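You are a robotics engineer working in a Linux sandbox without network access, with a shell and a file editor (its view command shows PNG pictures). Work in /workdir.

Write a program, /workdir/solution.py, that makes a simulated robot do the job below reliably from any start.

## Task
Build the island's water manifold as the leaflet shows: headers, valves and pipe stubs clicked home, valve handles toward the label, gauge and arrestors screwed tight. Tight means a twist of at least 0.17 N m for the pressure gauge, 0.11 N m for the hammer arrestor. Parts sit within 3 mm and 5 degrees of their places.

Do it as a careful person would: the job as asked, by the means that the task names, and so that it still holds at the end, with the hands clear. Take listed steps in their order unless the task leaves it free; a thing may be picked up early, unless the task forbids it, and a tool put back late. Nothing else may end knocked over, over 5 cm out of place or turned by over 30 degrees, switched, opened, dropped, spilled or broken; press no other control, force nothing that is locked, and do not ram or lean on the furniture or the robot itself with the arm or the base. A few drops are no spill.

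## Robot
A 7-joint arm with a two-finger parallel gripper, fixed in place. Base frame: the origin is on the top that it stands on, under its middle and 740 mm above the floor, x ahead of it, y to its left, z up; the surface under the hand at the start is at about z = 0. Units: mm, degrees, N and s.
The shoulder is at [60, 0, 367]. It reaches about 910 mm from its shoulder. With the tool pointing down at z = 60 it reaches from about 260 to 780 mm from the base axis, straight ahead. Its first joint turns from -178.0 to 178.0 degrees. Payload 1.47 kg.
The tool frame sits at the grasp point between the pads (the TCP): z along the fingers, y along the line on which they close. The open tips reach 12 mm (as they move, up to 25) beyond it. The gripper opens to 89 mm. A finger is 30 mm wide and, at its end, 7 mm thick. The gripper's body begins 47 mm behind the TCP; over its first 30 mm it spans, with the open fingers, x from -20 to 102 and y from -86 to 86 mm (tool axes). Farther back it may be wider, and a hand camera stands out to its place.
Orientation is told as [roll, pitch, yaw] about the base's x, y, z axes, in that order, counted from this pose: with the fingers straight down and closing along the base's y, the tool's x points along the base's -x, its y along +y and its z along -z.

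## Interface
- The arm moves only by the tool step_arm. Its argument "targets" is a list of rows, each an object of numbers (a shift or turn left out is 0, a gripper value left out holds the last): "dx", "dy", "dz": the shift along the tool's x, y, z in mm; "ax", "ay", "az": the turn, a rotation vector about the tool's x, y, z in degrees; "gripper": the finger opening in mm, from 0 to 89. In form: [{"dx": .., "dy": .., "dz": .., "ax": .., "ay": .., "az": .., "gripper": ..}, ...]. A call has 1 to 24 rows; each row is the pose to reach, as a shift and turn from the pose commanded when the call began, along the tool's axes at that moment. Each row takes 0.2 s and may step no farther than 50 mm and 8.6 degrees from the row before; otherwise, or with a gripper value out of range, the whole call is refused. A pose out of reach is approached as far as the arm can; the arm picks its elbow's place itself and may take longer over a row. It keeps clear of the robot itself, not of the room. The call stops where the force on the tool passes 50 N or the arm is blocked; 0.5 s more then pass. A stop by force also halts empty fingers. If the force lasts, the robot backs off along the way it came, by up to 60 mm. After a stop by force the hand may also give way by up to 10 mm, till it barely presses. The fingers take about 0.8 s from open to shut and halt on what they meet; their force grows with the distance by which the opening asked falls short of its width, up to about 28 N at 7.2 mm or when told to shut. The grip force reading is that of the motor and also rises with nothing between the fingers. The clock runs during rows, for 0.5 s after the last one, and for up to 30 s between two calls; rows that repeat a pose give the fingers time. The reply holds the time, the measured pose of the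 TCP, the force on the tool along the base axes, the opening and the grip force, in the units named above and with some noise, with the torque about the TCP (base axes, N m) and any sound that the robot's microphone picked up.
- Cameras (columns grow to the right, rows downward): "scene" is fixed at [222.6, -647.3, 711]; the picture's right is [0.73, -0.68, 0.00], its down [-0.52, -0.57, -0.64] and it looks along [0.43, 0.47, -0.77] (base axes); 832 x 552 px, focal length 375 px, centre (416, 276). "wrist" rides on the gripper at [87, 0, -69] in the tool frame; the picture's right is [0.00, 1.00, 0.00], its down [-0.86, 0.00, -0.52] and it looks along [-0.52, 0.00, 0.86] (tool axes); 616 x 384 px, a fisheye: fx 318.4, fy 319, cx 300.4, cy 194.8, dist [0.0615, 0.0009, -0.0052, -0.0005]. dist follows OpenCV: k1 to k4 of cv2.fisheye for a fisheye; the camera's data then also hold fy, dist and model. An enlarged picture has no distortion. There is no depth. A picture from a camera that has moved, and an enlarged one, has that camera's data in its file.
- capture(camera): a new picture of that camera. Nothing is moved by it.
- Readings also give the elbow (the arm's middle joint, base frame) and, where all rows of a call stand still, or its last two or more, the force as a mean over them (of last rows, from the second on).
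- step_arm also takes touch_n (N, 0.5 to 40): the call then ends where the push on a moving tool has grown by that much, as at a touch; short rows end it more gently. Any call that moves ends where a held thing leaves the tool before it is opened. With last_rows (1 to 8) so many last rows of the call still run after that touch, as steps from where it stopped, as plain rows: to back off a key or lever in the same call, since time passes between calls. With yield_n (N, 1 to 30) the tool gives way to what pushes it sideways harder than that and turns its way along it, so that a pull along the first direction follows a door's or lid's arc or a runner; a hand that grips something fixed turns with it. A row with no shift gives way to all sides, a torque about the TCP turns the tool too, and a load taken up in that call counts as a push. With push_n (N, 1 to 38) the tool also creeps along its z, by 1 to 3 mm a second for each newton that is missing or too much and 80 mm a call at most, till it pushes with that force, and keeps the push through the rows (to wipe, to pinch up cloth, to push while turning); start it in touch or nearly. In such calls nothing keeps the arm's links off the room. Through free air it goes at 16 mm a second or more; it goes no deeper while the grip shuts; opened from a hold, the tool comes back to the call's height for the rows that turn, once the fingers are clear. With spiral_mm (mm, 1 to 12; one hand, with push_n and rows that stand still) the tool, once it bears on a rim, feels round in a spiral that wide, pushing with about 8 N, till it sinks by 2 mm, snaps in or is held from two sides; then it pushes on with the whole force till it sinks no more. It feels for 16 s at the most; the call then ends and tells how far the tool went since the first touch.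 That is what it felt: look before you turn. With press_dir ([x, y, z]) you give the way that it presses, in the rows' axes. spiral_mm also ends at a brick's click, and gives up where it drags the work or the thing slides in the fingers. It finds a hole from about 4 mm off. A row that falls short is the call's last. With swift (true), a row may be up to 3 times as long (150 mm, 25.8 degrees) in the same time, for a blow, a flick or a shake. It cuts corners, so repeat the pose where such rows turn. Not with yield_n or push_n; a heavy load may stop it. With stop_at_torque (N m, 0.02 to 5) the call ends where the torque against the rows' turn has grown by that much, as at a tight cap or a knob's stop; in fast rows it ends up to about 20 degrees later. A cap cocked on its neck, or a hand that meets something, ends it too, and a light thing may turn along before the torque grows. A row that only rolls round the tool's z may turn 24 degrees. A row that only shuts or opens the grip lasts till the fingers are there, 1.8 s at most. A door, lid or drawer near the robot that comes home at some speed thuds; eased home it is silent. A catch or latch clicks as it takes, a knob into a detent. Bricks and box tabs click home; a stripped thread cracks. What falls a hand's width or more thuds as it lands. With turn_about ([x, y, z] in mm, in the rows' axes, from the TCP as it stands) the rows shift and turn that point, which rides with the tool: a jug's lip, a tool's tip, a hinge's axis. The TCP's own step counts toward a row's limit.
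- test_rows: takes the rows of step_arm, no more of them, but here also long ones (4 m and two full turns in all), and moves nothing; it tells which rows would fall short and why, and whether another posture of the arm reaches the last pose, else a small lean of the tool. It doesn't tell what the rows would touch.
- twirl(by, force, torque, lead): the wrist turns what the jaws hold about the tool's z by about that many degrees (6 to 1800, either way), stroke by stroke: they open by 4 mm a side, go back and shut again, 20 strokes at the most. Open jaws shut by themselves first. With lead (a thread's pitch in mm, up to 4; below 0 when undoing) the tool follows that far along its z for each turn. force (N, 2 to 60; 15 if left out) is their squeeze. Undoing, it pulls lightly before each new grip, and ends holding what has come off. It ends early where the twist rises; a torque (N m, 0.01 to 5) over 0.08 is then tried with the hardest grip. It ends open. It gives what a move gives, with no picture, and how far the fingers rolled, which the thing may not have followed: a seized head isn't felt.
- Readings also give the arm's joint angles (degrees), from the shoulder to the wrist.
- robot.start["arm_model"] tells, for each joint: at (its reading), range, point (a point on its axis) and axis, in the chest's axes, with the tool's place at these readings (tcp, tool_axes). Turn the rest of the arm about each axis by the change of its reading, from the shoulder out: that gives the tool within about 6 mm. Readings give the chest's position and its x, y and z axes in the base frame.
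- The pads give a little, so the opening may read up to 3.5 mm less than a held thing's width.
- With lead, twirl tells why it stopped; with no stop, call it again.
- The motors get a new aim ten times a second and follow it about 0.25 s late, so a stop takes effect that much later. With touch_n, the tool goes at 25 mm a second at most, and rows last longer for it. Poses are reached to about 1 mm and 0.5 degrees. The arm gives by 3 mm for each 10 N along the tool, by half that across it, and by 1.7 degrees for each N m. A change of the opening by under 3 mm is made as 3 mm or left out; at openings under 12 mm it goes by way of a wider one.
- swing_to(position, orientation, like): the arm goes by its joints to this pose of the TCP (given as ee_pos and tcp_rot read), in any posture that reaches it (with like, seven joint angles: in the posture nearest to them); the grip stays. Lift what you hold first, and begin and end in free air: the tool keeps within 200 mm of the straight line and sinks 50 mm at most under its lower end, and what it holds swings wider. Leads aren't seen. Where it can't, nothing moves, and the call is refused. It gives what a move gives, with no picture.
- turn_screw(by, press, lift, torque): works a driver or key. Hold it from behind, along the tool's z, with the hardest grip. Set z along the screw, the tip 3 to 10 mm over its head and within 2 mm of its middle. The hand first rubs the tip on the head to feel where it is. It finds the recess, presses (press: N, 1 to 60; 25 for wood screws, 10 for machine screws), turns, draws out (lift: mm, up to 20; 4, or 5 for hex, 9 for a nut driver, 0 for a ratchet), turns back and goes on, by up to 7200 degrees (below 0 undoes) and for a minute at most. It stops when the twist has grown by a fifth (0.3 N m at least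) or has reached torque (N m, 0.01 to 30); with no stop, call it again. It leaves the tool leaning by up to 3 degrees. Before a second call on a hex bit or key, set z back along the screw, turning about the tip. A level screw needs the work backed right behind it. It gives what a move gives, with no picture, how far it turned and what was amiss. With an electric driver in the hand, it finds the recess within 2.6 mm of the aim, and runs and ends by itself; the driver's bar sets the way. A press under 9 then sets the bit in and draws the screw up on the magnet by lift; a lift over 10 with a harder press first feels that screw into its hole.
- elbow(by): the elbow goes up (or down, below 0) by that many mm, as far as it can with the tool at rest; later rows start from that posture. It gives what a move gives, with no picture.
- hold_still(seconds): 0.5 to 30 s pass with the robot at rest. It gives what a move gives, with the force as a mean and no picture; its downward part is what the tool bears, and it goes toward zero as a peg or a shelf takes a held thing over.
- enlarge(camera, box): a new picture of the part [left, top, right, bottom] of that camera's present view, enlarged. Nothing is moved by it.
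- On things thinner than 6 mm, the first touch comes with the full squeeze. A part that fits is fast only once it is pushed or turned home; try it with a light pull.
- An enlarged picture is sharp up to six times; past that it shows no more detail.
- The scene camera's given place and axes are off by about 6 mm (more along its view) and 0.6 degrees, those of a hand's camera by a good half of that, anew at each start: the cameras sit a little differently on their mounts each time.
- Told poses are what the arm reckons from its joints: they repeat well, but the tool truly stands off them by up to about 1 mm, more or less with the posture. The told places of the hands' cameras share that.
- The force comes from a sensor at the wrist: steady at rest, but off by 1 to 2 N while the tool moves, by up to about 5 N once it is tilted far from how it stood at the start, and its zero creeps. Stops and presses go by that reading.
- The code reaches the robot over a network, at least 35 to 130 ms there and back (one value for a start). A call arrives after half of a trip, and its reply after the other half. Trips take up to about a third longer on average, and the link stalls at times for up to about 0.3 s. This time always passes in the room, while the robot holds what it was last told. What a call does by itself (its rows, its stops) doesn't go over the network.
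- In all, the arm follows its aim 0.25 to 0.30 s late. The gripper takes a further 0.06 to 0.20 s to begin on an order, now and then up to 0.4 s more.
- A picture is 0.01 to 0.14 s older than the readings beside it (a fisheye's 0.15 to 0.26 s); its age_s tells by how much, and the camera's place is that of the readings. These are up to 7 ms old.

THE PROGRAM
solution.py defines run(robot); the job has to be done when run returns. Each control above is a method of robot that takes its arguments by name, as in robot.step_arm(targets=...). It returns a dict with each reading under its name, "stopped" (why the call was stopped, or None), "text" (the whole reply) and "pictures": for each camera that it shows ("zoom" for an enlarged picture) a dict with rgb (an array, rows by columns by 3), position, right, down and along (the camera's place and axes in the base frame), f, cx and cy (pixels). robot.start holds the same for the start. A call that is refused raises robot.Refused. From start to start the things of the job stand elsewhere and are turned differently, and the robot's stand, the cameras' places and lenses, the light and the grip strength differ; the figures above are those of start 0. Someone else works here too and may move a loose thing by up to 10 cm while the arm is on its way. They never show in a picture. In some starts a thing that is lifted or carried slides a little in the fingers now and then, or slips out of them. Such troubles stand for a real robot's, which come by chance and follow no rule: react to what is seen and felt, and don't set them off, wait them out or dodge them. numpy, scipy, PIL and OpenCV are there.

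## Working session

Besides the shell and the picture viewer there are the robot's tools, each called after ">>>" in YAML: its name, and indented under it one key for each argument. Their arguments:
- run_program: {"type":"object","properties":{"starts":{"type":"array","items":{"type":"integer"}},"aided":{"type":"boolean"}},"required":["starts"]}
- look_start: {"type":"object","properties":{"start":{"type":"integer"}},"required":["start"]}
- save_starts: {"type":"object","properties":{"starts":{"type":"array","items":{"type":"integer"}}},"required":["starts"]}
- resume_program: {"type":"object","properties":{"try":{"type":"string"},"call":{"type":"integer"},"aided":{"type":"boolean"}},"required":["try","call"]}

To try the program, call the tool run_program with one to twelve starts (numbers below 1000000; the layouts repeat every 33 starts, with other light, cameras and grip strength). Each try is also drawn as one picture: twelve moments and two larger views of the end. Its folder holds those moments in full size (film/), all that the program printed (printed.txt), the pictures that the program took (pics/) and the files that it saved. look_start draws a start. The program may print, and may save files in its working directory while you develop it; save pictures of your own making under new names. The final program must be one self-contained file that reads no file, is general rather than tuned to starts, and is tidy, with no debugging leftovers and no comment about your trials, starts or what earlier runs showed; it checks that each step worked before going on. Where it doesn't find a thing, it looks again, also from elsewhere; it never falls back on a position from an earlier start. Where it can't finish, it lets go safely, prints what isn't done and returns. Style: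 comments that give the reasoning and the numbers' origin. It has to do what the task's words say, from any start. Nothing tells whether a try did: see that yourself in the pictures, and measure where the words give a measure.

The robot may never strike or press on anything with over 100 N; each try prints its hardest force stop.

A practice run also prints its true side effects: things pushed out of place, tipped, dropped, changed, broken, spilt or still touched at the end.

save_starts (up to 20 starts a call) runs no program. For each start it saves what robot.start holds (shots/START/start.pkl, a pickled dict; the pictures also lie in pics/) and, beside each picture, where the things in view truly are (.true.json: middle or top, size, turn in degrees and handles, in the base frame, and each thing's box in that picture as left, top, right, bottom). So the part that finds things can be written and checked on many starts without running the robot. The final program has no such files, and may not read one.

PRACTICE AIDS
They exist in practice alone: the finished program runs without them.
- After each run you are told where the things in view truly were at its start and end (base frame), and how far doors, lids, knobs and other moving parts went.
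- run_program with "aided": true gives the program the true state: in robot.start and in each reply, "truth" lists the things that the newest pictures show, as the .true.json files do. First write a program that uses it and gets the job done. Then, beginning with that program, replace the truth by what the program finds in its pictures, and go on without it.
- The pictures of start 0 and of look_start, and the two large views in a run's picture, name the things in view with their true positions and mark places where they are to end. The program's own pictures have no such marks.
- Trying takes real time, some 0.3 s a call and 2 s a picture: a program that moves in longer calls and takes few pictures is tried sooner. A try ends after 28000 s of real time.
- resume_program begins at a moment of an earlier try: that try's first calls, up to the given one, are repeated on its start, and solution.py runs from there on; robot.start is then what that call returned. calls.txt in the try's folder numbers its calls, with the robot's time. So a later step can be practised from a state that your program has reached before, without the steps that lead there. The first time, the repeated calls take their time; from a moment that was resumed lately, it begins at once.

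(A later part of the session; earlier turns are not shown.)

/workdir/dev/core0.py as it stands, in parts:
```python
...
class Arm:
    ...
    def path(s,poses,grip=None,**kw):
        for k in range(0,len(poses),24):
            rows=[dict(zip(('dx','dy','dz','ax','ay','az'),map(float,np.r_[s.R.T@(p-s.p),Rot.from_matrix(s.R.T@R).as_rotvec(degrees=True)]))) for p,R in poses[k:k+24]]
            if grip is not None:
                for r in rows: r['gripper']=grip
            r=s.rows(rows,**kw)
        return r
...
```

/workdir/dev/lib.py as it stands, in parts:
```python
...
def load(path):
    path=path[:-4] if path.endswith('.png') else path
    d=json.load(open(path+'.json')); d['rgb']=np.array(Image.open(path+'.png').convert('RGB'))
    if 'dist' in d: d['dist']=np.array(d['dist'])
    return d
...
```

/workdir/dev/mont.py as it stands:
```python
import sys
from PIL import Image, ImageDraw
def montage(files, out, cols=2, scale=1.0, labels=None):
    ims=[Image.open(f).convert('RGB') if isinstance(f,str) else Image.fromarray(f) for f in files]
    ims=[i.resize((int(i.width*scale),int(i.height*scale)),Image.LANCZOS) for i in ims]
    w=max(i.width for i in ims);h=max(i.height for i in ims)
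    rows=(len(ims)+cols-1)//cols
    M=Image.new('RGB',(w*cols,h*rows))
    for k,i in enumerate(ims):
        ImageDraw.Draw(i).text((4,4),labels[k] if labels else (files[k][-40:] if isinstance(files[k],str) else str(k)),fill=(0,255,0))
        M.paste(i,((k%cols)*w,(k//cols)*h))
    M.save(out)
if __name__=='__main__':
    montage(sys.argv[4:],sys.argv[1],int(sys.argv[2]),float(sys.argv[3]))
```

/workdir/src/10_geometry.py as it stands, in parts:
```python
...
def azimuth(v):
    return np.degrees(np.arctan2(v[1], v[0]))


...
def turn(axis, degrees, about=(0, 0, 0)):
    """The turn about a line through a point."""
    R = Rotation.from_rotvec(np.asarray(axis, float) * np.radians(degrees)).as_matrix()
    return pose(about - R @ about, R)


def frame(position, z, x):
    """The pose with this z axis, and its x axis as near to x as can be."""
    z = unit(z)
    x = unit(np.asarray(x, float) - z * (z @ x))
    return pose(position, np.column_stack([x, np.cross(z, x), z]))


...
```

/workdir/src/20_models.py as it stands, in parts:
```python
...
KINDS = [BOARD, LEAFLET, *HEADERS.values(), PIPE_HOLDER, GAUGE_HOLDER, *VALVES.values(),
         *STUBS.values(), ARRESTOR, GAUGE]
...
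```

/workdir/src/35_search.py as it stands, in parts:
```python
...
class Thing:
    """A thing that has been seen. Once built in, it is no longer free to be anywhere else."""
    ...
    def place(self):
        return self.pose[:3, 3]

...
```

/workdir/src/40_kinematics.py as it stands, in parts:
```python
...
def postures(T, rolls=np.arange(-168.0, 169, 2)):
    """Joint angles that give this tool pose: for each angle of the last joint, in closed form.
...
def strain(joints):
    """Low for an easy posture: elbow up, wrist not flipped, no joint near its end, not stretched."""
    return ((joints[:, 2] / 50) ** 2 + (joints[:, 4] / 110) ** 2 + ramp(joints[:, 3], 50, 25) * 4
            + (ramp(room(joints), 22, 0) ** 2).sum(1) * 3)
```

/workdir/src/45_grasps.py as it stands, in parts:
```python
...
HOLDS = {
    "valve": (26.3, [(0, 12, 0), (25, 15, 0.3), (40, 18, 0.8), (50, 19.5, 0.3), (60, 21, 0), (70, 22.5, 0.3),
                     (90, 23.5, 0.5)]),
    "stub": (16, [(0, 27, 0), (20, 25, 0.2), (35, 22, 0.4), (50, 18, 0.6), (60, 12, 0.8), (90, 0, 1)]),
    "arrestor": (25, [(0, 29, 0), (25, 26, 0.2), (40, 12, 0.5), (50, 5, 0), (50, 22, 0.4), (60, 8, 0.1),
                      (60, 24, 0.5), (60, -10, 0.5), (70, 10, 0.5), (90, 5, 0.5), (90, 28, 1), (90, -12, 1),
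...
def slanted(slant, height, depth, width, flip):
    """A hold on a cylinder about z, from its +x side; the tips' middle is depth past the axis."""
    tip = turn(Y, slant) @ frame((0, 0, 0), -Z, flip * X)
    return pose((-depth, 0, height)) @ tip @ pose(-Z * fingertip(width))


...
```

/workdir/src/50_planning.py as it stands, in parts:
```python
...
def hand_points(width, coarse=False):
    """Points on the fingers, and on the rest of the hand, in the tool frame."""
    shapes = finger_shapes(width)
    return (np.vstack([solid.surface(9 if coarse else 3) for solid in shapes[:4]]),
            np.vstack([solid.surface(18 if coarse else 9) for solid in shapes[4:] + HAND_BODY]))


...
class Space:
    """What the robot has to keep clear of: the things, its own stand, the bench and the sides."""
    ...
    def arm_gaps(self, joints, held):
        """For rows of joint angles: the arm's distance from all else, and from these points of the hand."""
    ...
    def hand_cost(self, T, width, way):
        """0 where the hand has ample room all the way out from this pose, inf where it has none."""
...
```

```bash
cd /workdir && dev/lg 031_start5 | grep -v -e '  hold' -e '  push \[' -e '  pick' -e stroke | head -150
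```

```text
calibrated 0.72 [ 0.4  0.1 -5.4] [-1.  -1.3  2.7] [255.  -60.5  17.5]
calibrated 0.78 [-0.4 -0.8 -7.5] [0.3 1.  1.3] [255.9 -59.8  17.8]
mount [-0.4 -0.8 -7.5] [0.3 1.  1.3] board [255.9 -59.8  17.8] -89.93 grey [104. 102.  94.]
plan red header [232.9 284.9  21. ] 0.60 t 102.70
  gripped 28.40 of 28.40 aim [-0.3 -0.5  0.5] F [-0.1 -0.5  1.1] tilt 0.06 open 34
  insert red header h 12.88 of 21 F [-0.2 -0.4 -0.1] d=[ 0.   0.1 12.9] r=[ 0.2 -0.1 -0.2] tilt 0.79
   ! 150.10 step_arm  {'heard': 'snap'}
  pushed h 0.18 d=[-0.6 -0.   0.2] r=[ 0.1 -0.1 -0.1] 1
  measure red header 1 0.77 d=[0.5 0.4 0.7] r=[ 0.5  0.2 -0. ]
  measure red header 2 0.81 d=[-0.2  0.7 -0.1] r=[ 0.2 -0.3  0. ]
DONE red header t 166.70 cpu 74.10
plan blue header [371.8 212.6  21. ] 2.47 t 175.60
  gripped 28.10 of 28.40 aim [-0.7 -0.5  0.4] F [ 0.1 -0.6  1.6] tilt 20.02 open 34
  insert blue header h 13.37 of 21 F [ 0.1  0.2 -0.1] d=[-0.2 -0.2 13.4] r=[-0.2 -0.1  0.2] tilt 19.58
   ! 228.30 step_arm  {'heard': 'snap'}
  pushed h 0.77 d=[-0.2 -0.   0.8] r=[-0.4 -0.3  0.4] 1
  measure blue header 1 0.72 d=[0.5 0.2 0.3] r=[-0.2  0.2  0.2]
  measure blue header 2 0.74 d=[-0.2  0.4 -0.4] r=[0.  0.6 0. ]
DONE blue header t 244.30 cpu 85.97
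plan gauge [197.5 453.8  25.4] 0.74 t 251.70
  gripped 49.30 of 50.80 aim [ 0.1 -0.1 -0.4] F [ 0.  -0.8  1.9] tilt 35.01 open 57
  insert gauge h 1.47 of 8 F [-0.  -0.3  1.4] d=[-0.5 -0.2  1.5] r=[0.1 0.1 0.2] tilt 31.42
  measure gauge 1 0.76 d=[0.8 0.1 3.1] r=[-0.1  0.1  0. ]
SETBACK gauge no room to turn the gauge t 305.10
  measure gauge 1 0.75 d=[0.8 0.1 3.1] r=[-0.1  0.2  0. ]
SETBACK gauge no room to turn the gauge t 310.90
  measure gauge 1 0.76 d=[0.7 0.1 3.1] r=[-0.1  0.1  0. ]
SETBACK gauge no room to turn the gauge t 316.90
  measure gauge 1 0.77 d=[0.8 0.1 3.1] r=[-0.1  0.1  0. ]
SETBACK gauge no room to turn the gauge t 322.90
  measure gauge 1 0.76 d=[0.8 0.1 3. ] r=[-0.1  0.1  0. ]
SETBACK gauge no room to turn the gauge t 328.80
  measure gauge 1 0.76 d=[0.8 0.1 3.1] r=[-0.1  0.1  0. ]
SETBACK gauge no room to turn the gauge t 334.90
  measure gauge 1 0.76 d=[0.8 0.1 3.1] r=[-0.1  0.1  0. ]
SETBACK gauge no room to turn the gauge t 340.80
  measure gauge 1 0.76 d=[0.8 0.1 3.1] r=[-0.1  0.1  0. ]
SETBACK gauge no room to turn the gauge t 346.70
plan arrestor [469.  388.2  12.4] 0.60 t 354.60
  gripped 24.90 of 25 aim [ 0.  -0.2  0. ] F [-0.9  0.4  2.1] tilt 39.97 open 31
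  insert arrestor h 0.81 of 8 F [-0.2  0.1  1.3] d=[-0.3 -0.4  0.8] r=[ 0.2 -0.3 -0.2] tilt 50.30
  measure arrestor 1 0.93 d=[ 0.2  0.1 -0.1] r=[-0.  -0.1 -0. ]
  turning arrestor 150 [ -60.  -22.   44.  164. -153.  -35.    5.]
DONE arrestor t 510.60 cpu 103.21
plan arrestor [244.  143.2  12.4] 4.74 t 520.00
  gripped 24.90 of 25 aim [ 0.7 -0.1  0.1] F [-0.9 -0.3  1.6] tilt 28.00 open 31
  insert arrestor h 0.11 of 8 F [-1.8 -0.1 -0.3] d=[-1.  -0.9  0.1] r=[-0.2  0.2  0.1] tilt 69.79
  measure arrestor 1 0.97 d=[-0.1 -0.7  0.2] r=[-0.1 -0.  -0. ]
SETBACK arrestor no room to turn the arrestor t 568.90
  measure arrestor 1 0.94 d=[ 0.  -0.5  0.2] r=[-0.1 -0.  -0. ]
SETBACK arrestor no room to turn the arrestor t 575.40
  measure arrestor 1 0.91 d=[ 0.  -0.6  0.4] r=[-0.1 -0.1 -0. ]
SETBACK arrestor no room to turn the arrestor t 582.10
  measure arrestor 1 0.92 d=[ 0.  -0.6  0.1] r=[-0.1  0.  -0. ]
SETBACK arrestor no room to turn the arrestor t 588.80
  measure arrestor 1 0.92 d=[ 0.1 -0.6  0.2] r=[-0.1 -0.1 -0. ]
SETBACK arrestor no room to turn the arrestor t 595.50
  measure arrestor 1 0.90 d=[ 0.1 -0.6  0.1] r=[-0.1 -0.  -0. ]
SETBACK arrestor no room to turn the arrestor t 602.20
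  measure arrestor 1 0.92 d=[ 0.1 -0.6  0.2] r=[-0.1 -0.1 -0. ]
SETBACK arrestor no room to turn the arrestor t 609.00
  measure arrestor 1 0.91 d=[-0.  -0.5  0.1] r=[-0.1 -0.  -0. ]
SETBACK arrestor no room to turn the arrestor t 615.80
plan red valve [ 269.6 -550.1   13.2] 0.94 t 634.10
  gripped 25.20 of 26.30 aim [-0.4  0.   0.6] F [-1.1 -0.7  2. ] tilt 30.01 open 32
  insert red valve h 13.44 of 20 F [ 0.6 -1.3 -0.5] d=[-0.6 -0.3 13.4] r=[-0.2 -0.4  0.2] tilt 59.96
  pushed h 3.94 d=[0.3 0.7 3.9] r=[ 0.5 -0.4  0.2] 0
  touch d=[-0.3 -0.   5.2] r=[ 0.  -0.1  0.1] [-0.1 -1.   1.3] tilt 0.00
  pressed d=[0.5 0.1 4.6] r=[-0.2 -0.1 -0.4] [-0.8 -2.  11. ] 0
  measure red valve 1 0.55 d=[0.7 0.2 1.9] r=[-0.2  0.1  1.1]
SETBACK red valve the red valve does not click home t 721.90
  touch d=[ 0.3 -0.3  5.2] r=[-0.1 -0.   0. ] [-0.3 -0.9  1.5] tilt 0.00
   ! 745.00 step_arm  {'heard': 'snap'}
  pressed d=[-1.   1.3  0.3] r=[-0.5 -0.1  0. ] [-0.7 -2.8  5.2] 1
  measure red valve 1 0.73 d=[-0.1 -0.3  0.4] r=[ 0.1 -0.1  1. ]
  spin 1.00
DONE red valve t 753.60 cpu 145.97
plan red valve [403.  -86.6  13.2] 1.03 t 764.80
  gripped 0.00 of 26.30 aim [-0.2 -0.4  0.6] F [-0.3 -1.7  1.5] tilt 19.94 open 32
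SETBACK red valve the fingers did not close on the red valve t 793.30
plan blue valve [ 115.8 -292.5   13.2] 1.51 t 808.70
  gripped 24.90 of 26.30 aim [-0.   0.5  0.1] F [-0.2 -1.4  1.7] tilt 20.00 open 32
  insert blue valve h 22.94 of 20 F [-0.7 -0.6  1.1] d=[-0.2 -0.5 22.9] r=[0.1 0.1 0.2] tilt 53.90
   ! 863.40 step_arm {'push_n': 10, 'spiral_mm': 4} {'stopped': 'stopped in row 3: it sank and bears again, or is held from two sides; '}
  spiralled h -3.86 F [-0.8 -0.9  5.4] d=[-2.9 -9.2 -3.9] r=[-1.9  1.   0.4]
  pushed h -4.06 d=[-3.3 -9.1 -4.1] r=[-1.7  1.   0.4] 0
  touch d=[-0.2 -0.4 -3.3] r=[ 0.1 -0.1 -0. ] [-0.8 -0.7  1.2] tilt 0.00
  pressed d=[-0.1 -0.2 -6.6] r=[ 0.  -0.1  0. ] [-0.2 -0.8  1.2] 0
  measure blue valve 1 0.03 d=[1.1 2.1 1.4] r=[ 0.   0.  -1.2]
  measure blue valve 2 0.05 d=[-1.6  2.6  0.8] r=[ 0.1  0.  -0.4]
  measure blue valve 3 0.04 d=[-1.4  2.5  1.1] r=[0.  0.  0.2]
lost sight of blue valve [215.5 -64.5  92.8]
SETBACK blue valve the blue valve has not stayed in its seat t 925.50
lost sight of red valve [403.  -86.8  13.2]
plan blue valve [ 106.5 -482.2   13.2] 1.77 t 963.80
  gripped 25.20 of 26.30 aim [ 1.2 -0.3  0.2] F [-0.1 -2.4  1.7] tilt 20.04 open 32
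  insert blue valve h 23.58 of 20 F [ 0.  -0.3  0.7] d=[ 0.  -0.2 23.6] r=[ 0.1  0.2 -0.1] tilt 53.29
   ! 1012.80 step_arm {'push_n': 10, 'spiral_mm': 4} {'stopped': 'stopped in row 3: it sank and bears again, or is held from two sides; '}
  spiralled h -3.62 F [-0.4 -0.6  5.5] d=[ -0.9 -10.   -3.6] r=[-0.8  1.   0.6]
  pushed h -3.92 d=[ -1.2 -10.   -3.9] r=[-0.4  0.9  0.6] 0
  touch d=[-1.1  0.2 -2.6] r=[-0.2 -0.1  0.1] [-0.4 -1.3  0.7] tilt 0.00
  pressed d=[-0.9  0.3 -6.2] r=[-0.2 -0.1  0.1] [-0.1 -1.6  0.5] 0
  measure blue valve 1 0.02 d=[0.1 1.  0.6] r=[ 0.   0.  -1.4]
  measure blue valve 2 0.04 d=[-0.9  2.5  1.3] r=[0.1 0.1 0. ]
  measure blue valve 3 0.04 d=[-1.8  2.4  1. ] r=[ 0.   0.  -0.2]
lost sight of blue valve [215.5 -64.5  92.8]
SETBACK blue valve the blue valve has not stayed in its seat t 1076.30
plan red valve [ 417.  -152.9   13.2] 2.53 t 1093.60
  gripped 26.10 of 26.30 aim [ 0.1  0.5 -0.6] F [-0.1 -2.4  3.2] tilt 22.25 open 32
  insert red valve h 13.68 of 20 F [-0.2 -0.4  0. ] d=[ 0.6 -0.2 13.7] r=[ 0.2  0.1 -0.1] tilt 69.55
   ! 1152.70 step_arm  {'heard': 'snap'}
  pushed h 0.18 d=[1.3 0.4 0.2] r=[ 0.5 -0.2 -0.2] 1
  measure red valve 1 0.58 d=[ 0.9  1.  -0.6] r=[-0.1  0.3 -3.7]
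  spin -3.69
  turning red valve -3.69 [-38.  -3.   3. 160.   1.  23.  83.]
  measure red valve 1 0.56 d=[ 1.2  0.4 -0.6] r=[ 0.1  0.5 -0.4]
  spin -0.59
DONE red valve t 1182.60 cpu 187.51
plan blue valve [404.9  41.5  13.3] 3.76 t 1188.80
  gripped 25.20 of 26.30 aim [-0.2  0.   0. ] F [ 0.2 -1.6  1.2] tilt 31.48 open 32
  insert blue valve h 14.00 of 20 F [ 0.2 -0.1  0.4] d=[ 0.3  0.5 14. ] r=[0.3 0.2 0.1] tilt 59.80
  pushed h 3.30 d=[1.1 2.2 3.3] r=[ 0.6 -0.4  0. ] 0
  touch d=[-0.2 -0.3  5.1] r=[0. 0. 0.] [-0.6 -2.9  1.5] tilt 0.00
   ! 1280.40 step_arm  {'heard': 'snap'}
  pressed d=[-1.1 -0.   0.7] r=[0. 0. 0.] [-1.  -2.5  2. ] 1
  measure blue valve 1 0.81 d=[0.7 0.4 0.7] r=[0.2 0.1 3.9]
  spin -36.11
SETBACK blue valve no room to turn the blue valve t 1293.30
  measure blue valve 1 0.84 d=[0.8 0.5 0.7] r=[0.3 0.1 0.2]
  spin -35.94
SETBACK blue valve no room to turn the blue valve t 1298.00
  measure blue valve 1 0.83 d=[0.8 0.4 0.7] r=[0.3 0.1 0.1]
  spin -35.89
SETBACK blue valve no room to turn the blue valve t 1302.80
  measure blue valve 1 0.82 d=[0.8 0.4 0.7] r=[ 0.3  0.1 -0.1]
  spin -35.94
SETBACK blue valve no room to turn the blue valve t 1307.60
  measure blue valve 1 0.82 d=[0.7 0.5 0.7] r=[ 0.3  0.2 -0. ]
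  spin -35.99
SETBACK blue valve no room to turn the blue valve t 1312.30
  measure blue valve 1 0.83 d=[0.7 0.4 0.7] r=[0.3 0.1 0. ]
  spin -35.94
SETBACK blue valve no room to turn the blue valve t 1317.00
plan blue valve [ 100.3 -105.4   14.1] None t 1323.70
  layover None
SETBACK blue valve the hand can't get at the blue valve t 1323.70
plan blue valve [133.4  22.   32.1] None t 1337.70
  layover None
SETBACK blue valve the hand can't get at the blue valve t 1337.70
lost sight of blue valve [ 100.3 -105.4   14.1]
```

```bash
cd /workdir && dev/lg 031_start7 | grep -v -e '  hold' -e '  push \[' -e '  pick' -e stroke -e "'snap'" | awk '!(/no room/ && seen[$0 ~ /gauge/ ? "g" : ($0 ~ /arrestor/ ? "a":"v")]++)' | awk '/measure/{k=$2$3; if(k==p) next; p=k; print; next} {p=""; print}' | head -130 | cut -c1-130
```

```text
calibrated 0.82 [ 1.4  1.3 -1. ] [0.7 2.  2. ] [294.6  67.9  17.1]
calibrated 0.87 [ 1.6 -0.1 -0.6] [1.3 1.  0.4] [294.2  68.6  17.7]
mount [ 1.6 -0.1 -0.6] [1.3 1.  0.4] board [294.2  68.6  17.7] -44.98 grey [ 99. 101. 100.]
plan blue header [141.8 291.   21. ] 1.65 t 93.50
  gripped 28.10 of 28.40 aim [-0.2  0.6 -0.5] F [0.9 0.1 0.4] tilt 20.05 open 34
  insert blue header h 16.66 of 21 F [0.1 0.7 0.8] d=[-0.6  0.3 16.7] r=[ 0.2 -0.1  0.1] tilt 18.10
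  pushed h 1.96 d=[ 0.7 -1.2  2. ] r=[ 0.3 -0.1 -0.1] 0
  touch d=[-0.2 -0.3  2.9] r=[-0.1 -0.3  0. ] [ 0.2  0.4 -0.4] tilt 12.00
  pressed d=[ 0.2 -0.4  1.3] r=[-0.1 -0.6 -0. ] [ 2.1 -1.7  4.8] 1
  measure blue header 1 0.69 d=[0.5 0.3 0.3] r=[ 0.2  0.1 -0.1]
DONE blue header t 193.20 cpu 79.27
plan red header [ 87.3 346.8  19.8] None t 197.90
  layover (np.float64(3.5), array([237.5, 464.6,  24.8]))
  gripped 28.10 of 28.40 aim [0.1 0.9 0. ] F [ 0.9  0.4 -0.1] tilt 20.03 open 34
  set down red header [237.5 464.6  19.5] short by 1.30 [ 0.1 -0.1 -2.7]
plan red header [237.5 464.6  19.8] 3.20 t 268.90
  gripped 28.10 of 28.40 aim [-0.1  0.3 -0.6] F [ 0.3 -0.2  1.1] tilt 38.05 open 34
   ! 307.40 swing_to  {'stopped': 'the arm was blocked (hand on something outside); the commanded pose is'}
  insert red header h 13.00 of 21 F [ 0.1 -0.1 -0.6] d=[-0.4 -0.6 13. ] r=[-0.2  0.1  0. ] tilt 51.05
  pushed h 0.80 d=[-0.3 -0.6  0.8] r=[-0.3 -0.1  0. ] 1
  measure red header 1 0.77 d=[ 0.1 -0.1  0.9] r=[ 0.2  0.3 -0.1]
DONE red header t 345.30 cpu 102.41
plan gauge [259.6 284.6  25.7] 0.52 t 351.40
  gripped 48.90 of 50.80 aim [-0.1  0.1 -0.6] F [-0.1  1.   0.1] tilt 35.00 open 57
  insert gauge h 9.03 of 8 F [-0.5  0.6  1.5] d=[-0.4 -0.   9. ] r=[ 0. -0.  0.] tilt 37.14
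   ! 394.40 step_arm {'push_n': 10, 'spiral_mm': 4} {'stopped': 'stopped in row 3: it sank and bears again, or is held from two si
  spiralled h 2.63 F [-0.5  0.5  7.2] d=[1.8 0.8 2.6] r=[-0.1  0.1 -0.5]
  measure gauge 1 0.97 d=[1.5 0.  3.6] r=[-0.  -0.1 -0. ]
SETBACK gauge no room to turn the gauge t 405.90
  measure gauge 1 0.97 d=[ 1.6 -0.   3.6] r=[-0.  -0.1 -0. ]
plan arrestor [ 16.8 488.1  12.4] 1.24 t 452.90
  gripped 24.30 of 25 aim [-0.6 -0.2 -0.7] F [-0.4  0.8  0.3] tilt 31.54 open 31
  insert arrestor h 0.74 of 8 F [ 1.1 -0.6  1.1] d=[ 0.4 -0.2  0.7] r=[-0.1 -0.1 -0. ] tilt 60.33
  measure arrestor 1 0.94 d=[0.7 0.2 0.3] r=[0.  0.1 0. ]
SETBACK arrestor no room to turn the arrestor t 506.60
  measure arrestor 1 0.90 d=[0.6 0.1 0.6] r=[-0.  0.  0.]
plan arrestor [ 83.  543.7  12.4] 0.95 t 540.20
  gripped 24.80 of 25 aim [ 0.5  0.4 -0.5] F [-0.8  0.9  0.6] tilt 40.01 open 31
  insert arrestor h 0.29 of 8 F [-0.7 -2.1  1.4] d=[-0.1 -1.1  0.3] r=[-0.1  0.3 -0.2] tilt 50.68
  measure arrestor 1 0.84 d=[ 0.3 -0.7  0.2] r=[0. 0. 0.]
  turning arrestor 150 [  33.  -19.   -1.  166.   -1.   32. -147.]
   ! 679.90 step_arm {'stop_at_torque': 0.11900000000000001} {'stopped': 'stopped in row 4: the torque grew by the amount asked; t
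DONE arrestor t 688.70 cpu 133.06
plan blue valve [469.8 109.   13.2] 1.48 t 696.00
  gripped 25.10 of 26.30 aim [ 0.1 -0.1  0.6] F [ 0.   0.5 -0.3] tilt 19.99 open 32
  insert blue valve h 20.74 of 20 F [-0.1  1.8  0.9] d=[-1.3  1.  20.7] r=[ 0.4  0.2 -0.1] tilt 63.71
   ! 740.80 step_arm {'push_n': 10, 'spiral_mm': 4} {'stopped': 'stopped in row 3: it sank and bears again, or is held from two si
  spiralled h 8.14 F [-0.4  1.5  5. ] d=[-1.   1.6  8.1] r=[ 0.1  1.1 -0.2]
  pushed h 6.44 d=[-0.4  1.4  6.4] r=[ 0.5  1.4 -0. ] 0
  touch d=[0.9 0.6 7.7] r=[ 0.1  0.1 -0.1] [0.2 0.7 1.6] tilt 12.00
  pressed d=[2.8 1.4 6.3] r=[ 0.5 -0.4  0.1] [ 0.6  2.7 12.2] 0
  measure blue valve 1 0.68 d=[0.1 1.  3.6] r=[-0.5 -0.2 -1.5]
SETBACK blue valve the blue valve does not click home t 786.00
  touch d=[1.2 0.2 7.2] r=[-0.1  0.2  0.1] [-0.3  0.5  1. ] tilt 12.00
  pressed d=[2.4 1.4 6.1] r=[ 0.4 -0.6 -0.3] [ 0.3  3.2 12. ] 0
  measure blue valve 1 0.70 d=[-0.1  1.   3.6] r=[-0.5 -0.2 -1.8]
SETBACK blue valve the blue valve does not click home t 822.10
  touch d=[0.4 0.1 7.4] r=[-0.2  0.2 -0.1] [-0.5  0.4  1.2] tilt 12.00
  pressed d=[1.3 0.7 6.2] r=[ 0.2 -0.4 -0. ] [ 0.7  2.8 12. ] 0
  measure blue valve 1 0.70 d=[0.3 0.8 3.5] r=[-0.4 -0.1 -2.2]
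SETBACK blue valve the blue valve does not click home t 857.30
  touch d=[0.3 0.6 7.1] r=[-0.1 -0.   0.3] [-0.1  0.4  0.4] tilt 12.00
  pressed d=[1.4 1.2 6.1] r=[ 0.3 -0.5  0.3] [ 0.3  2.6 11.9] 0
  measure blue valve 1 0.71 d=[0.1 1.  3.6] r=[-0.4 -0.1 -2.3]
SETBACK blue valve the blue valve does not click home t 893.20
  touch d=[0.3 0.  7.4] r=[ 0.3 -0.1 -0. ] [-0.2  1.   1.8] tilt 12.00
  pressed d=[2.  2.1 5.6] r=[ 0.2 -0.4 -0. ] [ 1.   2.5 12.3] 0
  measure blue valve 1 0.71 d=[0.3 1.  3.5] r=[-0.5  0.  -2.4]
SETBACK blue valve the blue valve does not click home t 929.40
  touch d=[0.2 0.2 7. ] r=[ 0.3 -0.1  0.1] [-0.1  0.6  1.3] tilt 12.00
  pressed d=[1.4 1.4 5.8] r=[ 0.4 -0.2  0.1] [ 0.3  2.2 12.3] 0
  measure blue valve 1 0.67 d=[0.2 0.8 3.7] r=[-0.4 -0.1 -1.8]
SETBACK blue valve the blue valve does not click home t 963.70
  touch d=[-0.2 -0.6  7.2] r=[ 0.1 -0.1 -0.2] [0.5 0.8 1. ] tilt 12.00
  pressed d=[1.3 1.  5.8] r=[ 0.1 -0.5  0.2] [ 0.8  2.4 11.7] 0
  measure blue valve 1 0.68 d=[0.4 0.7 3.4] r=[-0.5  0.  -2.4]
SETBACK blue valve the blue valve does not click home t 999.60
  touch d=[0.1 0.  7.1] r=[-0.  -0.   0.2] [0.4 0.6 0.5] tilt 12.00
  pressed d=[2.3 1.2 5.9] r=[ 0.4 -0.6  0.2] [ 0.5  2.5 12. ] 0
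  measure blue valve 1 0.68 d=[0.1 0.6 3.4] r=[-0.5 -0.2 -2.3]
SETBACK blue valve the blue valve does not click home t 1036.70
plan blue valve [579.   34.1  13.2] 1.02 t 1047.00
  gripped 25.10 of 26.30 aim [ 0.2 -0.2 -0.1] F [-0.1  0.4  0.3] tilt 22.26 open 32
  insert blue valve h 19.80 of 20 F [-0.6 -1.4  0.6] d=[-0.5 -0.4 19.8] r=[-0.  -0.1  0. ] tilt 69.65
   ! 1101.80 step_arm {'push_n': 10, 'spiral_mm': 4} {'stopped': 'stopped in row 3: it sank and bears again, or is held from two s
  spiralled h 6.10 F [ 0.2 -1.6  6.1] d=[ 0.4 -2.3  6.1] r=[0.5 0.6 0.7]
  pushed h 3.80 d=[ 0.5 -2.6  3.8] r=[0.8 1.1 0.7] 0
  touch d=[0.4 0.  6.6] r=[-0.1 -0.2 -0. ] [0.2 0.  0.9] tilt 12.00
  pressed d=[ 2.  -0.1  5.6] r=[ 0.1 -1.1  0. ] [ 2.3  1.6 13.5] 0
  measure blue valve 1 0.67 d=[0.1 0.8 3.8] r=[-0.4  0.2  2.3]
SETBACK blue valve the blue valve does not click home t 1144.90
  touch d=[ 0.7 -0.7  6.8] r=[ 0.1  0.  -0.2] [0.1 0.7 0.7] tilt 12.00
  pressed d=[ 2.8 -0.8  5.5] r=[ 0.2 -0.8 -0.2] [ 1.7  1.4 13. ] 0
  measure blue valve 1 0.67 d=[-0.2  0.5  3.6] r=[-0.4  0.1  2.5]
SETBACK blue valve the blue valve does not click home t 1181.60
  touch d=[0.6 0.1 6.8] r=[-0.  -0.1  0.1] [0.5 0.3 1. ] tilt 12.00
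  pressed d=[3.  0.4 5.6] r=[-0.  -0.6 -0.4] [ 2.3  0.9 13. ] 0
  measure blue valve 1 0.68 d=[0.2 0.7 3.8] r=[-0.4  0.2  2.3]
SETBACK blue valve the blue valve does not click home t 1215.60
  touch d=[ 0.5 -0.1  7. ] r=[-0.1 -0.1 -0.1] [0.8 0.7 0.9] tilt 12.00
  pressed d=[2.6 0.2 5.3] r=[ 0.2 -0.5  0.3] [ 1.9  1.9 10.9] 0
  measure blue valve 1 0.71 d=[0.1 0.6 3.7] r=[-0.3  0.2  2.4]
SETBACK blue valve the blue valve does not click home t 1249.50
  touch d=[0.2 0.1 6.7] r=[ 0.1 -0.1  0.1] [0.7 0.6 1.4] tilt 12.00
  pressed d=[2.5 0.5 5.2] r=[ 0.1 -0.8  0.1] [ 2.2  1.1 13.3] 0
  measure blue valve 1 0.66 d=[0.1 0.6 3.7] r=[-0.4  0.2  2.5]
SETBACK blue valve the blue valve does not click home t 1284.30
  touch d=[ 0.2 -0.1  6.6] r=[-0.   0.   0.2] [0.5 0.6 0.9] tilt 12.00
  pressed d=[2.  0.2 5.6] r=[ 0.1 -0.7  0. ] [ 2.1  1.  10.7] 0
  measure blue valve 1 0.69 d=[0.1 0.7 3.8] r=[-0.4  0.2  2.5]
SETBACK blue valve the blue valve does not click home t 1320.30
  touch d=[0.1 0.3 7. ] r=[-0.   0.2  0.2] [1.  0.1 1.3] tilt 12.00
  pressed d=[2.1 0.4 5.7] r=[-0.  -0.6 -0.2] [ 2.1  1.8 11. ] 0
  measure blue valve 1 0.68 d=[0.3 0.7 3.8] r=[-0.4  0.2  2.4]
SETBACK blue valve the blue valve does not click home t 1356.80
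  touch d=[0.7 0.4 7. ] r=[-0.   0.2  0.1] [0.  0.7 0.8] tilt 12.00
  pressed d=[2.4 0.5 5.4] r=[ 0.1 -0.9 -0.3] [ 2.5  1.1 13.1] 0
  measure blue valve 1 0.68 d=[0.  0.9 3.8] r=[-0.4  0.2  2.3]
SETBACK blue valve the blue valve does not click home t 1391.40
plan blue valve [ 402.  -290.3   13.2] 0.45 t 1397.50
  gripped 24.80 of 26.30 aim [ 0.5 -0.2 -0.3] F [-0.2  0.5  0.1] tilt 30.01 open 32
  insert blue valve h 13.84 of 20 F [ 0.5 -0.2  0.2] d=[-0.1  0.4 13.8] r=[-0.2  0.1 -0.2] tilt 59.59
  pushed h 1.54 d=[-0.8  0.1  1.5] r=[-0.2 -0.1 -0.2] 1
  measure blue valve 1 0.79 d=[0.1 0.3 1.8] r=[-0.6  0.  -0.6]
  spin -0.61
DONE blue valve t 1457.80 cpu 174.47
plan red valve [670.8 -35.5  13.2] 1.80 t 1463.50
  gripped 25.90 of 26.30 aim [-0.4 -0.4 -0.3] F [ 0.1  1.3 -0.2] tilt 31.46 open 32
  insert red valve h 17.88 of 20 F [-0.2 -0.2 -0.4] d=[-0.1 -0.1 17.9] r=[0.1 0.  0. ] tilt 59.99
   ! 1508.30 step_arm {'push_n': 10, 'spiral_mm': 4} {'stopped': 'stopped in row 3: it sank and bears again, or is held from two s
```

```bash
cd /workdir && awk '$1>655 && $1<750' runs/031_start5/trace.txt | cut -c1-175 | grep -v swing | head -40; dev/lg 031_start5 | grep '  hold' | grep 'blue valve' | head -14
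```

```text
665.60 step_arm 8 {'touch_n': 6} [ 315.6 -141.7  160.3] e [0.5 0.3 0.2] F [-0.4  1.4  0.5] M [-26.  -2.  -8.] w 25.20 q [-52  24  -2 129  32  83  16] 
666.40 step_arm 1 {'touch_n': 6} [ 315.1 -142.9  159.9] e [ 0.2  0.1 -0.1] F [-0.3  1.5  0.4] M [-25.   0.  -6.] w 25.20 q [-52  23  -2 129  33  83  16] 
667.20 step_arm 1 {'touch_n': 6} [ 315.3 -142.9  159.8] e [ 0.   0.  -0.5] F [-0.3  1.5  0.4] M [-25.   0.  -5.] w 25.20 q [-53  24  -2 129  33  84  16] 
668.30 hold_still   [ 315.2 -142.8  159.7] e [-0.1  0.1 -0.6] F [-0.2  1.5  0.3] M [-25.   0.  -6.] w 25.20 q [-53  24  -2 129  33  84  16] 
669.40 step_arm 1 {'touch_n': 6} [ 315.  -142.8  160.7] e [-0.5 -0.2 -0.3] F [-0.4  1.3  0.3] M [-22.   0.  -7.] w 25.20 q [-52  24  -2 129  32  83  16] 
670.20 step_arm 1 {'touch_n': 6} [ 316.3 -143.1  160.3] e [ 0.5 -0.7 -0.3] F [-0.6  1.2  0.4] M [-22.  -2.  -9.] w 25.20 q [-52  24  -2 129  32  83  16] 
671.00 step_arm 1 {'touch_n': 6} [ 315.2 -142.4  161.3] e [ 0.3 -0.6  0.6] F [-0.1  1.   0.7] M [-25.   1.  -4.] w 25.20 q [-52  23  -2 129  33  83  16] 
672.20 step_arm 3 {'touch_n': 6} [ 315.3 -142.2  149.9] e [ 0.2 -0.3  0.1] F [-0.1  1.3  0.3] M [-22.   1.  -3.] w 25.20 q [-52  25  -2 129  33  82  15] 
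673.40 hold_still   [ 315.2 -142.3  149.9] e [ 0.1 -0.4  0.1] F [-0.   1.4  0.3] M [-22.   1.  -2.] w 25.20 q [-52  25  -2 129  33  82  15] 
675.70 step_arm 8 {'touch_n': 5} [ 314.8 -142.8  139.8] e [-0.3 -1.  -0.4] F [ 0.6  0.1 -0.2] M [-23.  -6.  -8.] w 25.20 q [-52  27  -2 128  33  81  14] 
676.70 step_arm 2  [ 315.3 -142.8  139.4] e [ 0.2 -1.6  1.4] F [-0.7 -1.4  3.6] M [-30.   5.  -2.] w 25.20 q [-52  27  -2 128  33  81  14] 
677.70 step_arm 2  [ 315.5 -142.5  138.1] e [ 0.4 -1.7  2.3] F [ 0.1 -2.1  6. ] M [-31.   2.  -1.] w 25.20 q [-52  27  -2 128  33  80  14] 
678.80 step_arm 2  [ 315.3 -142.3  137.1] e [ 0.2 -1.9  3.4] F [-0.5 -1.6  9.8] M [-30.   4.  -3.] w 25.20 q [-52  27  -2 128  33  80  14] 
679.80 step_arm 2  [ 315.5 -142.1  133.4] e [ 0.4 -2.1  1.8] F [-0.2 -2.   5. ] M [-34.   2.  -3.] w 25.20 q [-52  28  -2 128  33  80  14] 
680.80 step_arm 2  [ 315.5 -142.1  132.8] e [ 0.4 -2.4  3.4] F [-1. -2.  9.] M [-28.   4.  -3.] w 25.20 q [-52  28  -2 128  33  80  14] 
681.90 step_arm 2  [ 315.6 -142.1  131.7] e [ 0.6 -2.7  4.4] F [-1.5 -1.8 14.8] M [-17.   9.  -1.] w 25.20 q [-52  28  -2 128  33  80  14] 
682.90 step_arm 2  [ 315.8 -141.9  131.3] e [ 0.9 -2.9  6.1] F [-2.4 -2.4 18.5] M [-12.  13.   1.] w 25.20 q [-52  28  -2 128  33  80  14] 
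683.70 step_arm 1  [ 315.5 -141.9  130.8] e [ 0.7 -2.9  6.9] F [-1.1 -2.  22. ] M [-3.  4. -2.] w 25.20 q [-52  29  -2 128  33  80  13] 
684.50 step_arm 1  [ 315.7 -141.9  130.4] e [ 1.  -2.7  7.2] F [-0.9 -1.8 23.9] M [ 3.  3. -6.] w 25.20 q [-52  29  -2 128  33  80  13] 
686.00 step_arm 4  [ 315.7 -141.8  130.3] e [ 1.2 -0.5  2.9] F [ 0.6  0.2 10.9] M [-4. -4. -4.] w 25.20 q [-52  29  -2 128  33  80  13] 
687.80 step_arm 1  [ 315.6 -141.8  130.7] e [ 1.1 -0.5  3.3] F [0.1 1.1 1.2] M [-24.   3.   0.] w 31.30 q [-52  29  -2 128  33  80  13] 
689.40 step_arm 5 {'touch_n': 12} [ 314.6 -141.4  147.4] e [-0.  -0.3  0. ] F [-0.1  1.2  1. ] M [-23.   1.  -4.] w 31.30 q [-52  26  -2 129  33  82  15] 
692.10 step_arm 4 {'touch_n': 12} [ 314.1 -141.5  197.4] e [-0.6 -0.4  0. ] F [-0.6  1.1  0.7] M [-17.  -3.  -9.] w 31.30 q [-52  18  -3 129  32  88  18] 
698.60 step_arm 1  [ 316.1 -124.2  217.5] e [ 0.2 -0.2  0.4] F [-0.2 -0.9  0.8] M [12. -1. -3.] w 0.00 q [ -25  -28   -1  162    0   45 -116] 
701.00 step_arm 9 {'touch_n': 6} [ 315.7 -124.   172.8] e [-0.  -0.1  0.2] F [-0.7 -1.   0.9] M [14. -9. -3.] w 0.00 q [ -25  -19   -1  166   -1   34 -116] 
702.10 hold_still   [ 315.6 -123.9  172.9] e [-0.1 -0.   0.3] F [-0.7 -0.9  0.8] M [13. -8. -2.] w 0.00 q [ -25  -19   -1  166   -1   34 -116] 
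706.00 step_arm 20 {'touch_n': 4} [ 315.7 -124.1  152.2] e [0. 0. 0.] F [-0.1 -1.   1.3] M [15.  0. -1.] w 0.00 q [ -25  -15   -2  166   -1   28 -116] {'stopped': 'stopped in 
707.30 step_arm 3  [ 317.7 -124.9  152.3] e [ 2.  -0.8  3.7] F [-1.1  0.2  9.7] M [20.  5.  5.] w 0.00 q [ -24  -14   -2  166    0   28 -115] 
708.50 step_arm 3  [ 318.6 -124.9  152.1] e [ 2.9 -0.9  7.1] F [-2.3  2.  16.9] M [30.  5. -3.] w 0.00 q [ -24  -14   -2  166    0   28 -115] 
709.80 step_arm 3  [ 319.3 -125.1  151.8] e [ 3.7 -1.3 10.4] F [-4.1  3.  26.7] M [39. 13. -6.] w 0.00 q [ -24  -14   -2  165    0   28 -116] 
711.00 step_arm 3  [ 319.8 -125.3  151.7] e [ 4.4 -1.8 13.9] F [-5.5  3.9 34. ] M [45. 17. -7.] w 0.00 q [ -24  -14   -2  165    0   28 -116] 
712.00 step_arm 2  [ 320.1 -125.2  151.7] e [ 5.1 -2.  16.6] F [-9.9  2.7 42.5] M [41. 33.  1.] w 0.00 q [ -24  -13   -2  165    0   28 -115] 
714.20 step_arm 8  [ 316.5 -124.   151.6] e [ 2.8 -1.3  5.2] F [-0.8 -2.  11. ] M [ 1. -2. -2.] w 0.00 q [ -24  -14   -2  166   -1   28 -114] 
716.30 step_arm 7  [ 313.8 -122.7  211.7] e [ 0.5  0.3 -0.1] F [-0.5 -0.8  0.5] M [11. -5. -2.] w 0.00 q [ -24  -27   -2  163   -1   44 -115] 
717.90 step_arm 1  [ 313.9 -122.8  211.6] e [ 0.6  0.2 -0.2] F [-0.4 -1.   0.5] M [14. -5. -2.] w 88.70 q [ -24  -27   -2  163   -1   44 -115] 
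721.90 hold_still   [ 275.3 -164.4  143.2] e [-0.3  0.1  0.2] F [-1.   1.6  0.1] M [-17.  -7. -23.] w 88.70 q [ -42    5  -26  156   56   61 -160] 
725.00 step_arm 10 {'touch_n': 15} [ 275.2 -164.6  200. ] e [-0.4 -0.1  0.2] F [-1.1  1.3  0.3] M [-15.  -7. -22.] w 88.70 q [ -44   -9  -27  157   45   64 -147] 
728.60 step_arm 1  [ 315.7 -124.1  217.6] e [-0.2 -0.1  0.5] F [-0.6 -0.9  0.7] M [17. -8. -3.] w 0.00 q [ -26  -28    0  162    0   45 -116] 
731.00 step_arm 9 {'touch_n': 6} [ 316.3 -124.3  173. ] e [ 0.2 -0.2  0.5] F [-0.5 -1.   1. ] M [13. -7. -3.] w 0.00 q [ -25  -19   -1  165    0   34 -116] 
732.10 hold_still   [ 316.1 -124.2  172.7] e [-0.  -0.1  0.2] F [-0.7 -0.9  1.1] M [13. -8. -2.] w 0.00 q [ -25  -19   -1  165    0   34 -116] 
  hold blue valve 1 0 0.52 tool d [-0.4  0.2  0.2] r [ 0.   1.  -0.1]
  hold blue valve 3 0 0.58 tool d [1.4 0.1 0.2] r [ 0.7  6.5 -0.2]
  hold blue valve 3 -12 0.54 tool d [0.2 0.1 0.7] r [-0.2  4.1  0. ]
  hold blue valve 3 12 0.76 tool d [2.4 0.1 5.4] r [-0.3 16.1  0. ]
  hold blue valve 1 0 0.52 tool d [-0.2  0.1  0.4] r [ 0.  1. -0.]
  hold blue valve 3 0 0.65 tool d [2.3 0.  0.4] r [ 0.9  8.  -0.2]
  hold blue valve 3 -12 0.51 tool d [0.6 0.1 1. ] r [ 0.3  4.5 -0.1]
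  hold blue valve 3 12 0.83 tool d [3.  0.2 5.6] r [-1.  16.7  0.2]
  hold blue valve 1 0 0.73 tool d [ 0.3 -0.6  0.4] r [ 0.2 -0.2 -0.3]
  hold blue valve 3 0 0.72 tool d [ 0.4 -0.5  0.3] r [-0.4 -0.4 -0.6]
  hold blue valve 3 -12 0.61 tool d [-1.3 -0.6  1.7] r [ 5.8 -5.1  2.7]
  hold blue valve 3 12 0.66 tool d [ 1.2 -0.6 -0.2] r [-3.2  4.  -2.4]
  hold blue valve 3 -25 0.53 tool d [-1.9 -0.5  1.5] r [ 4.2 -9.5  1.7]
  hold blue valve 3 25 0.44 tool d [ 2.7 -0.4 -1.8] r [-3.1 10.9 -2.4]
```

```bash
cd /workdir && cat >> dev/lib.py <<'E'
def states(run): return sorted((float(os.path.basename(f)[6:-4]),f) for f in glob.glob(f'/workdir/runs/{run}/state_*.pkl'))
def state(run,t):
    d=pickle.load(open([f for a,f in states(run) if a<=t][-1],'rb')); things=[]
    for i,T,b,c in d['things']: things.append(Thing(KINDS[i],T,b)); things[-1].clicked=c
    return things
E
cat > /tmp/t1.py <<'E'
from lib import *
for run,t,name in (('031_start5',320,'gauge'),('031_start5',590,'arrestor'),('031_start7',420,'gauge'),('031_start7',520,'arrestor'),('031_start5',1300,'valve')):
    things=state(run,t); th=min((x for x in things if x.kind.name==name and x.built),key=lambda x:np.linalg.norm(x.place[:2]-(60,0)))
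    if run=='031_start5' and name=='arrestor': th=[x for x in things if x.kind.name==name and x.built][-1]
    sp=Space([x for x in things if x is not th]); width,holds=HOLDS[name]
    T=frame(th.place,Z,X)@slanted(0,holds[0][1],0,width,1); op=round(width+10)
    print(run,name,th.place,'tcp z',T[2,3])
    for spin in range(0,360,30):
        A=T@turn(Z,spin); o=postures(A); c=sp.hand_cost(A,op,Z)
        if len(o):
            g=sp.arm_gaps(o,hand_points(op,True)[1]); k=(strain(o)+(g<5)*100).argmin()
            print('  ',spin,'cam az %4.0f'%azimuth(A[:3,0]),'hand %.1f'%c,len(o),'maxgap %.0f'%g.max(),o[k].round(),'%.0f'%g[k],'%.1f'%strain(o)[k])
        else: print('  ',spin,'hand',c,'none')
E
dev/py /tmp/t1.py
```

```text
031_start5 gauge [215.3  63.5  89.3] tcp z 124.78849439137348
   0 cam az    0 hand 0.0 63 maxgap 44 [114. -23. -74. 166. 131. -30. -94.] 44 3.9
   30 cam az  -30 hand 0.0 63 maxgap 44 [114. -23. -74. 166. 131. -30. -64.] 44 3.9
   60 cam az  -60 hand 0.0 69 maxgap 44 [114. -23. -74. 166. 131. -30. -34.] 44 3.9
   90 cam az  -90 hand 0.0 74 maxgap 44 [114. -23. -74. 166. 131. -30.  -4.] 44 3.9
   120 cam az -120 hand 0.0 74 maxgap 44 [114. -23. -74. 166. 131. -30.  26.] 44 3.9
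   150 cam az -150 hand inf 74 maxgap 44 [114. -23. -74. 166. 131. -30.  56.] 44 3.9
   180 cam az -180 hand inf 74 maxgap 44 [114. -23. -74. 166. 131. -30.  86.] 44 3.9
   210 cam az  150 hand 0.0 74 maxgap 44 [114. -23. -74. 166. 131. -30. 116.] 44 3.9
   240 cam az  120 hand 0.0 71 maxgap 44 [114. -23. -74. 166. 131. -30. 146.] 44 3.9
   270 cam az   90 hand 0.0 64 maxgap 44 [ -70.  -23.   74.  166. -131.  -30.   48.] 44 3.9
   300 cam az   60 hand 0.0 63 maxgap 44 [ -70.  -23.   74.  166. -131.  -30.   78.] 44 3.9
   330 cam az   30 hand 0.0 69 maxgap 44 [ 114.  -23.  -74.  166.  131.  -30. -124.] 44 3.9
031_start5 arrestor [315.9  -6.1 112.8] tcp z 166.67901781999836
   0 cam az    0 hand 0.0 123 maxgap 58 [ -2. -25.   1. 171.   1.  34.  -2.] 29 0.9
   30 cam az  -30 hand 0.0 111 maxgap 58 [ -2. -25.   1. 171.   1.  34.  28.] 29 0.9
   60 cam az  -60 hand 0.0 111 maxgap 58 [ -2. -25.   1. 171.   1.  34.  58.] 29 0.9
   90 cam az  -90 hand 0.0 123 maxgap 58 [ -2. -25.   1. 171.   1.  34.  88.] 29 0.9
   120 cam az -120 hand 0.0 126 maxgap 58 [ -2. -25.   1. 171.   1.  34. 118.] 29 0.9
   150 cam az -150 hand 0.0 123 maxgap 58 [ -2. -25.   1. 171.   1.  34. 148.] 29 0.9
   180 cam az -180 hand 0.0 115 maxgap 58 [-35. -30.  42. 169.  33.  39. 156.] 7 1.5
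   210 cam az  150 hand 0.0 121 maxgap 58 [  -2.  -25.    1.  171.    1.   34. -152.] 29 0.9
   240 cam az  120 hand 0.0 126 maxgap 58 [  -2.  -25.    1.  171.    1.   34. -122.] 29 0.9
   270 cam az   90 hand 0.0 125 maxgap 58 [ -2. -25.   1. 171.   1.  34. -92.] 29 0.9
   300 cam az   60 hand 0.0 112 maxgap 58 [ -2. -25.   1. 171.   1.  34. -62.] 29 0.9
   330 cam az   30 hand 0.0 110 maxgap 58 [ -2. -25.   1. 171.   1.  34. -32.] 29 0.9
031_start7 gauge [178.5 127.1  89.2] tcp z 124.66764663771602
   0 cam az    0 hand 0.0 75 maxgap 50 [142. -27. -77. 166. 126. -33. -64.] 50 3.9
   30 cam az  -30 hand 0.0 80 maxgap 50 [142. -27. -77. 166. 126. -33. -34.] 50 3.9
   60 cam az  -60 hand 0.5 86 maxgap 50 [ -48.  -27.   77.  166. -126.  -33. -142.] 18 3.9
   90 cam az  -90 hand 0.2 86 maxgap 50 [ -48.  -27.   77.  166. -126.  -33. -112.] 18 3.9
   120 cam az -120 hand inf 86 maxgap 50 [ -48.  -27.   77.  166. -126.  -33.  -82.] 18 3.9
   150 cam az -150 hand inf 86 maxgap 50 [ -48.  -27.   77.  166. -126.  -33.  -52.] 18 3.9
   180 cam az -180 hand 0.0 86 maxgap 50 [ -48.  -27.   77.  166. -126.  -33.  -22.] 18 3.9
   210 cam az  150 hand 0.0 85 maxgap 50 [ -48.  -27.   77.  166. -126.  -33.    8.] 18 3.9
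   240 cam az  120 hand 0.5 79 maxgap 50 [ -48.  -27.   77.  166. -126.  -33.   38.] 18 3.9
   270 cam az   90 hand 0.2 75 maxgap 50 [ -48.  -27.   77.  166. -126.  -33.   68.] 18 3.9
   300 cam az   60 hand 0.8 74 maxgap 50 [ -48.  -27.   77.  166. -126.  -33.   98.] 18 3.9
   330 cam az   30 hand 0.0 71 maxgap 50 [ -48.  -27.   77.  166. -126.  -33.  128.] 18 3.9
031_start7 arrestor [228.   77.6 112.7] tcp z 166.5581700663409
   0 cam az    0 hand 0.0 39 maxgap 58 [110. -32. -66. 161. 135. -43. -96.] 58 3.3
   30 cam az  -30 hand 0.0 42 maxgap 58 [110. -32. -66. 161. 135. -43. -66.] 58 3.3
   60 cam az  -60 hand 0.0 50 maxgap 58 [110. -32. -66. 161. 135. -43. -36.] 58 3.3
   90 cam az  -90 hand 0.0 50 maxgap 58 [110. -32. -66. 161. 135. -43.  -6.] 58 3.3
   120 cam az -120 hand 0.0 50 maxgap 58 [110. -32. -66. 161. 135. -43.  24.] 58 3.3
   150 cam az -150 hand inf 50 maxgap 58 [110. -32. -66. 161. 135. -43.  54.] 58 3.3
   180 cam az -180 hand 1.2 50 maxgap 58 [110. -32. -66. 161. 135. -43.  84.] 58 3.3
   210 cam az  150 hand 0.0 50 maxgap 56 [110. -32. -66. 161. 135. -43. 114.] 56 3.3
   240 cam az  120 hand 0.0 50 maxgap 58 [110. -32. -66. 161. 135. -43. 144.] 58 3.3
   270 cam az   90 hand 0.0 47 maxgap 58 [ -60.  -32.   66.  161. -135.  -43.   56.] 29 3.3
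   300 cam az   60 hand 0.0 39 maxgap 58 [ -60.  -32.   66.  161. -135.  -43.   86.] 29 3.3
   330 cam az   30 hand 0.0 47 maxgap 58 [ 110.  -32.  -66.  161.  135.  -43. -126.] 58 3.3
031_start5 valve [215.5 -64.5  92.8] tcp z 129.6337027601469
   0 cam az    0 hand inf 59 maxgap 45 [-111.  -22.   72.  165. -135.  -30.   98.] 45 3.8
   30 cam az  -30 hand inf 66 maxgap 45 [-111.  -22.   72.  165. -135.  -30.  128.] 45 3.8
   60 cam az  -60 hand 0.0 59 maxgap 45 [ 67. -23. -72. 165. 134. -31. -82.] 45 3.8
   90 cam az  -90 hand 0.0 61 maxgap 45 [ 67. -23. -72. 165. 134. -31. -52.] 45 3.8
   120 cam az -120 hand 0.0 67 maxgap 45 [-111.  -22.   72.  165. -135.  -30. -142.] 45 3.8
   150 cam az -150 hand inf 70 maxgap 45 [-111.  -22.   72.  165. -135.  -30. -112.] 45 3.8
   180 cam az -180 hand inf 70 maxgap 45 [-111.  -22.   72.  165. -135.  -30.  -82.] 45 3.8
   210 cam az  150 hand inf 70 maxgap 45 [-111.  -22.   72.  165. -135.  -30.  -52.] 45 3.8
   240 cam az  120 hand 0.1 70 maxgap 45 [-111.  -22.   72.  165. -135.  -30.  -22.] 45 3.8
   270 cam az   90 hand 0.0 70 maxgap 45 [-111.  -22.   72.  165. -135.  -30.    8.] 45 3.8
   300 cam az   60 hand 0.0 67 maxgap 45 [-111.  -22.   72.  165. -135.  -30.   38.] 45 3.8
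   330 cam az   30 hand inf 59 maxgap 45 [-111.  -22.   72.  165. -135.  -30.   68.] 45 3.8
```

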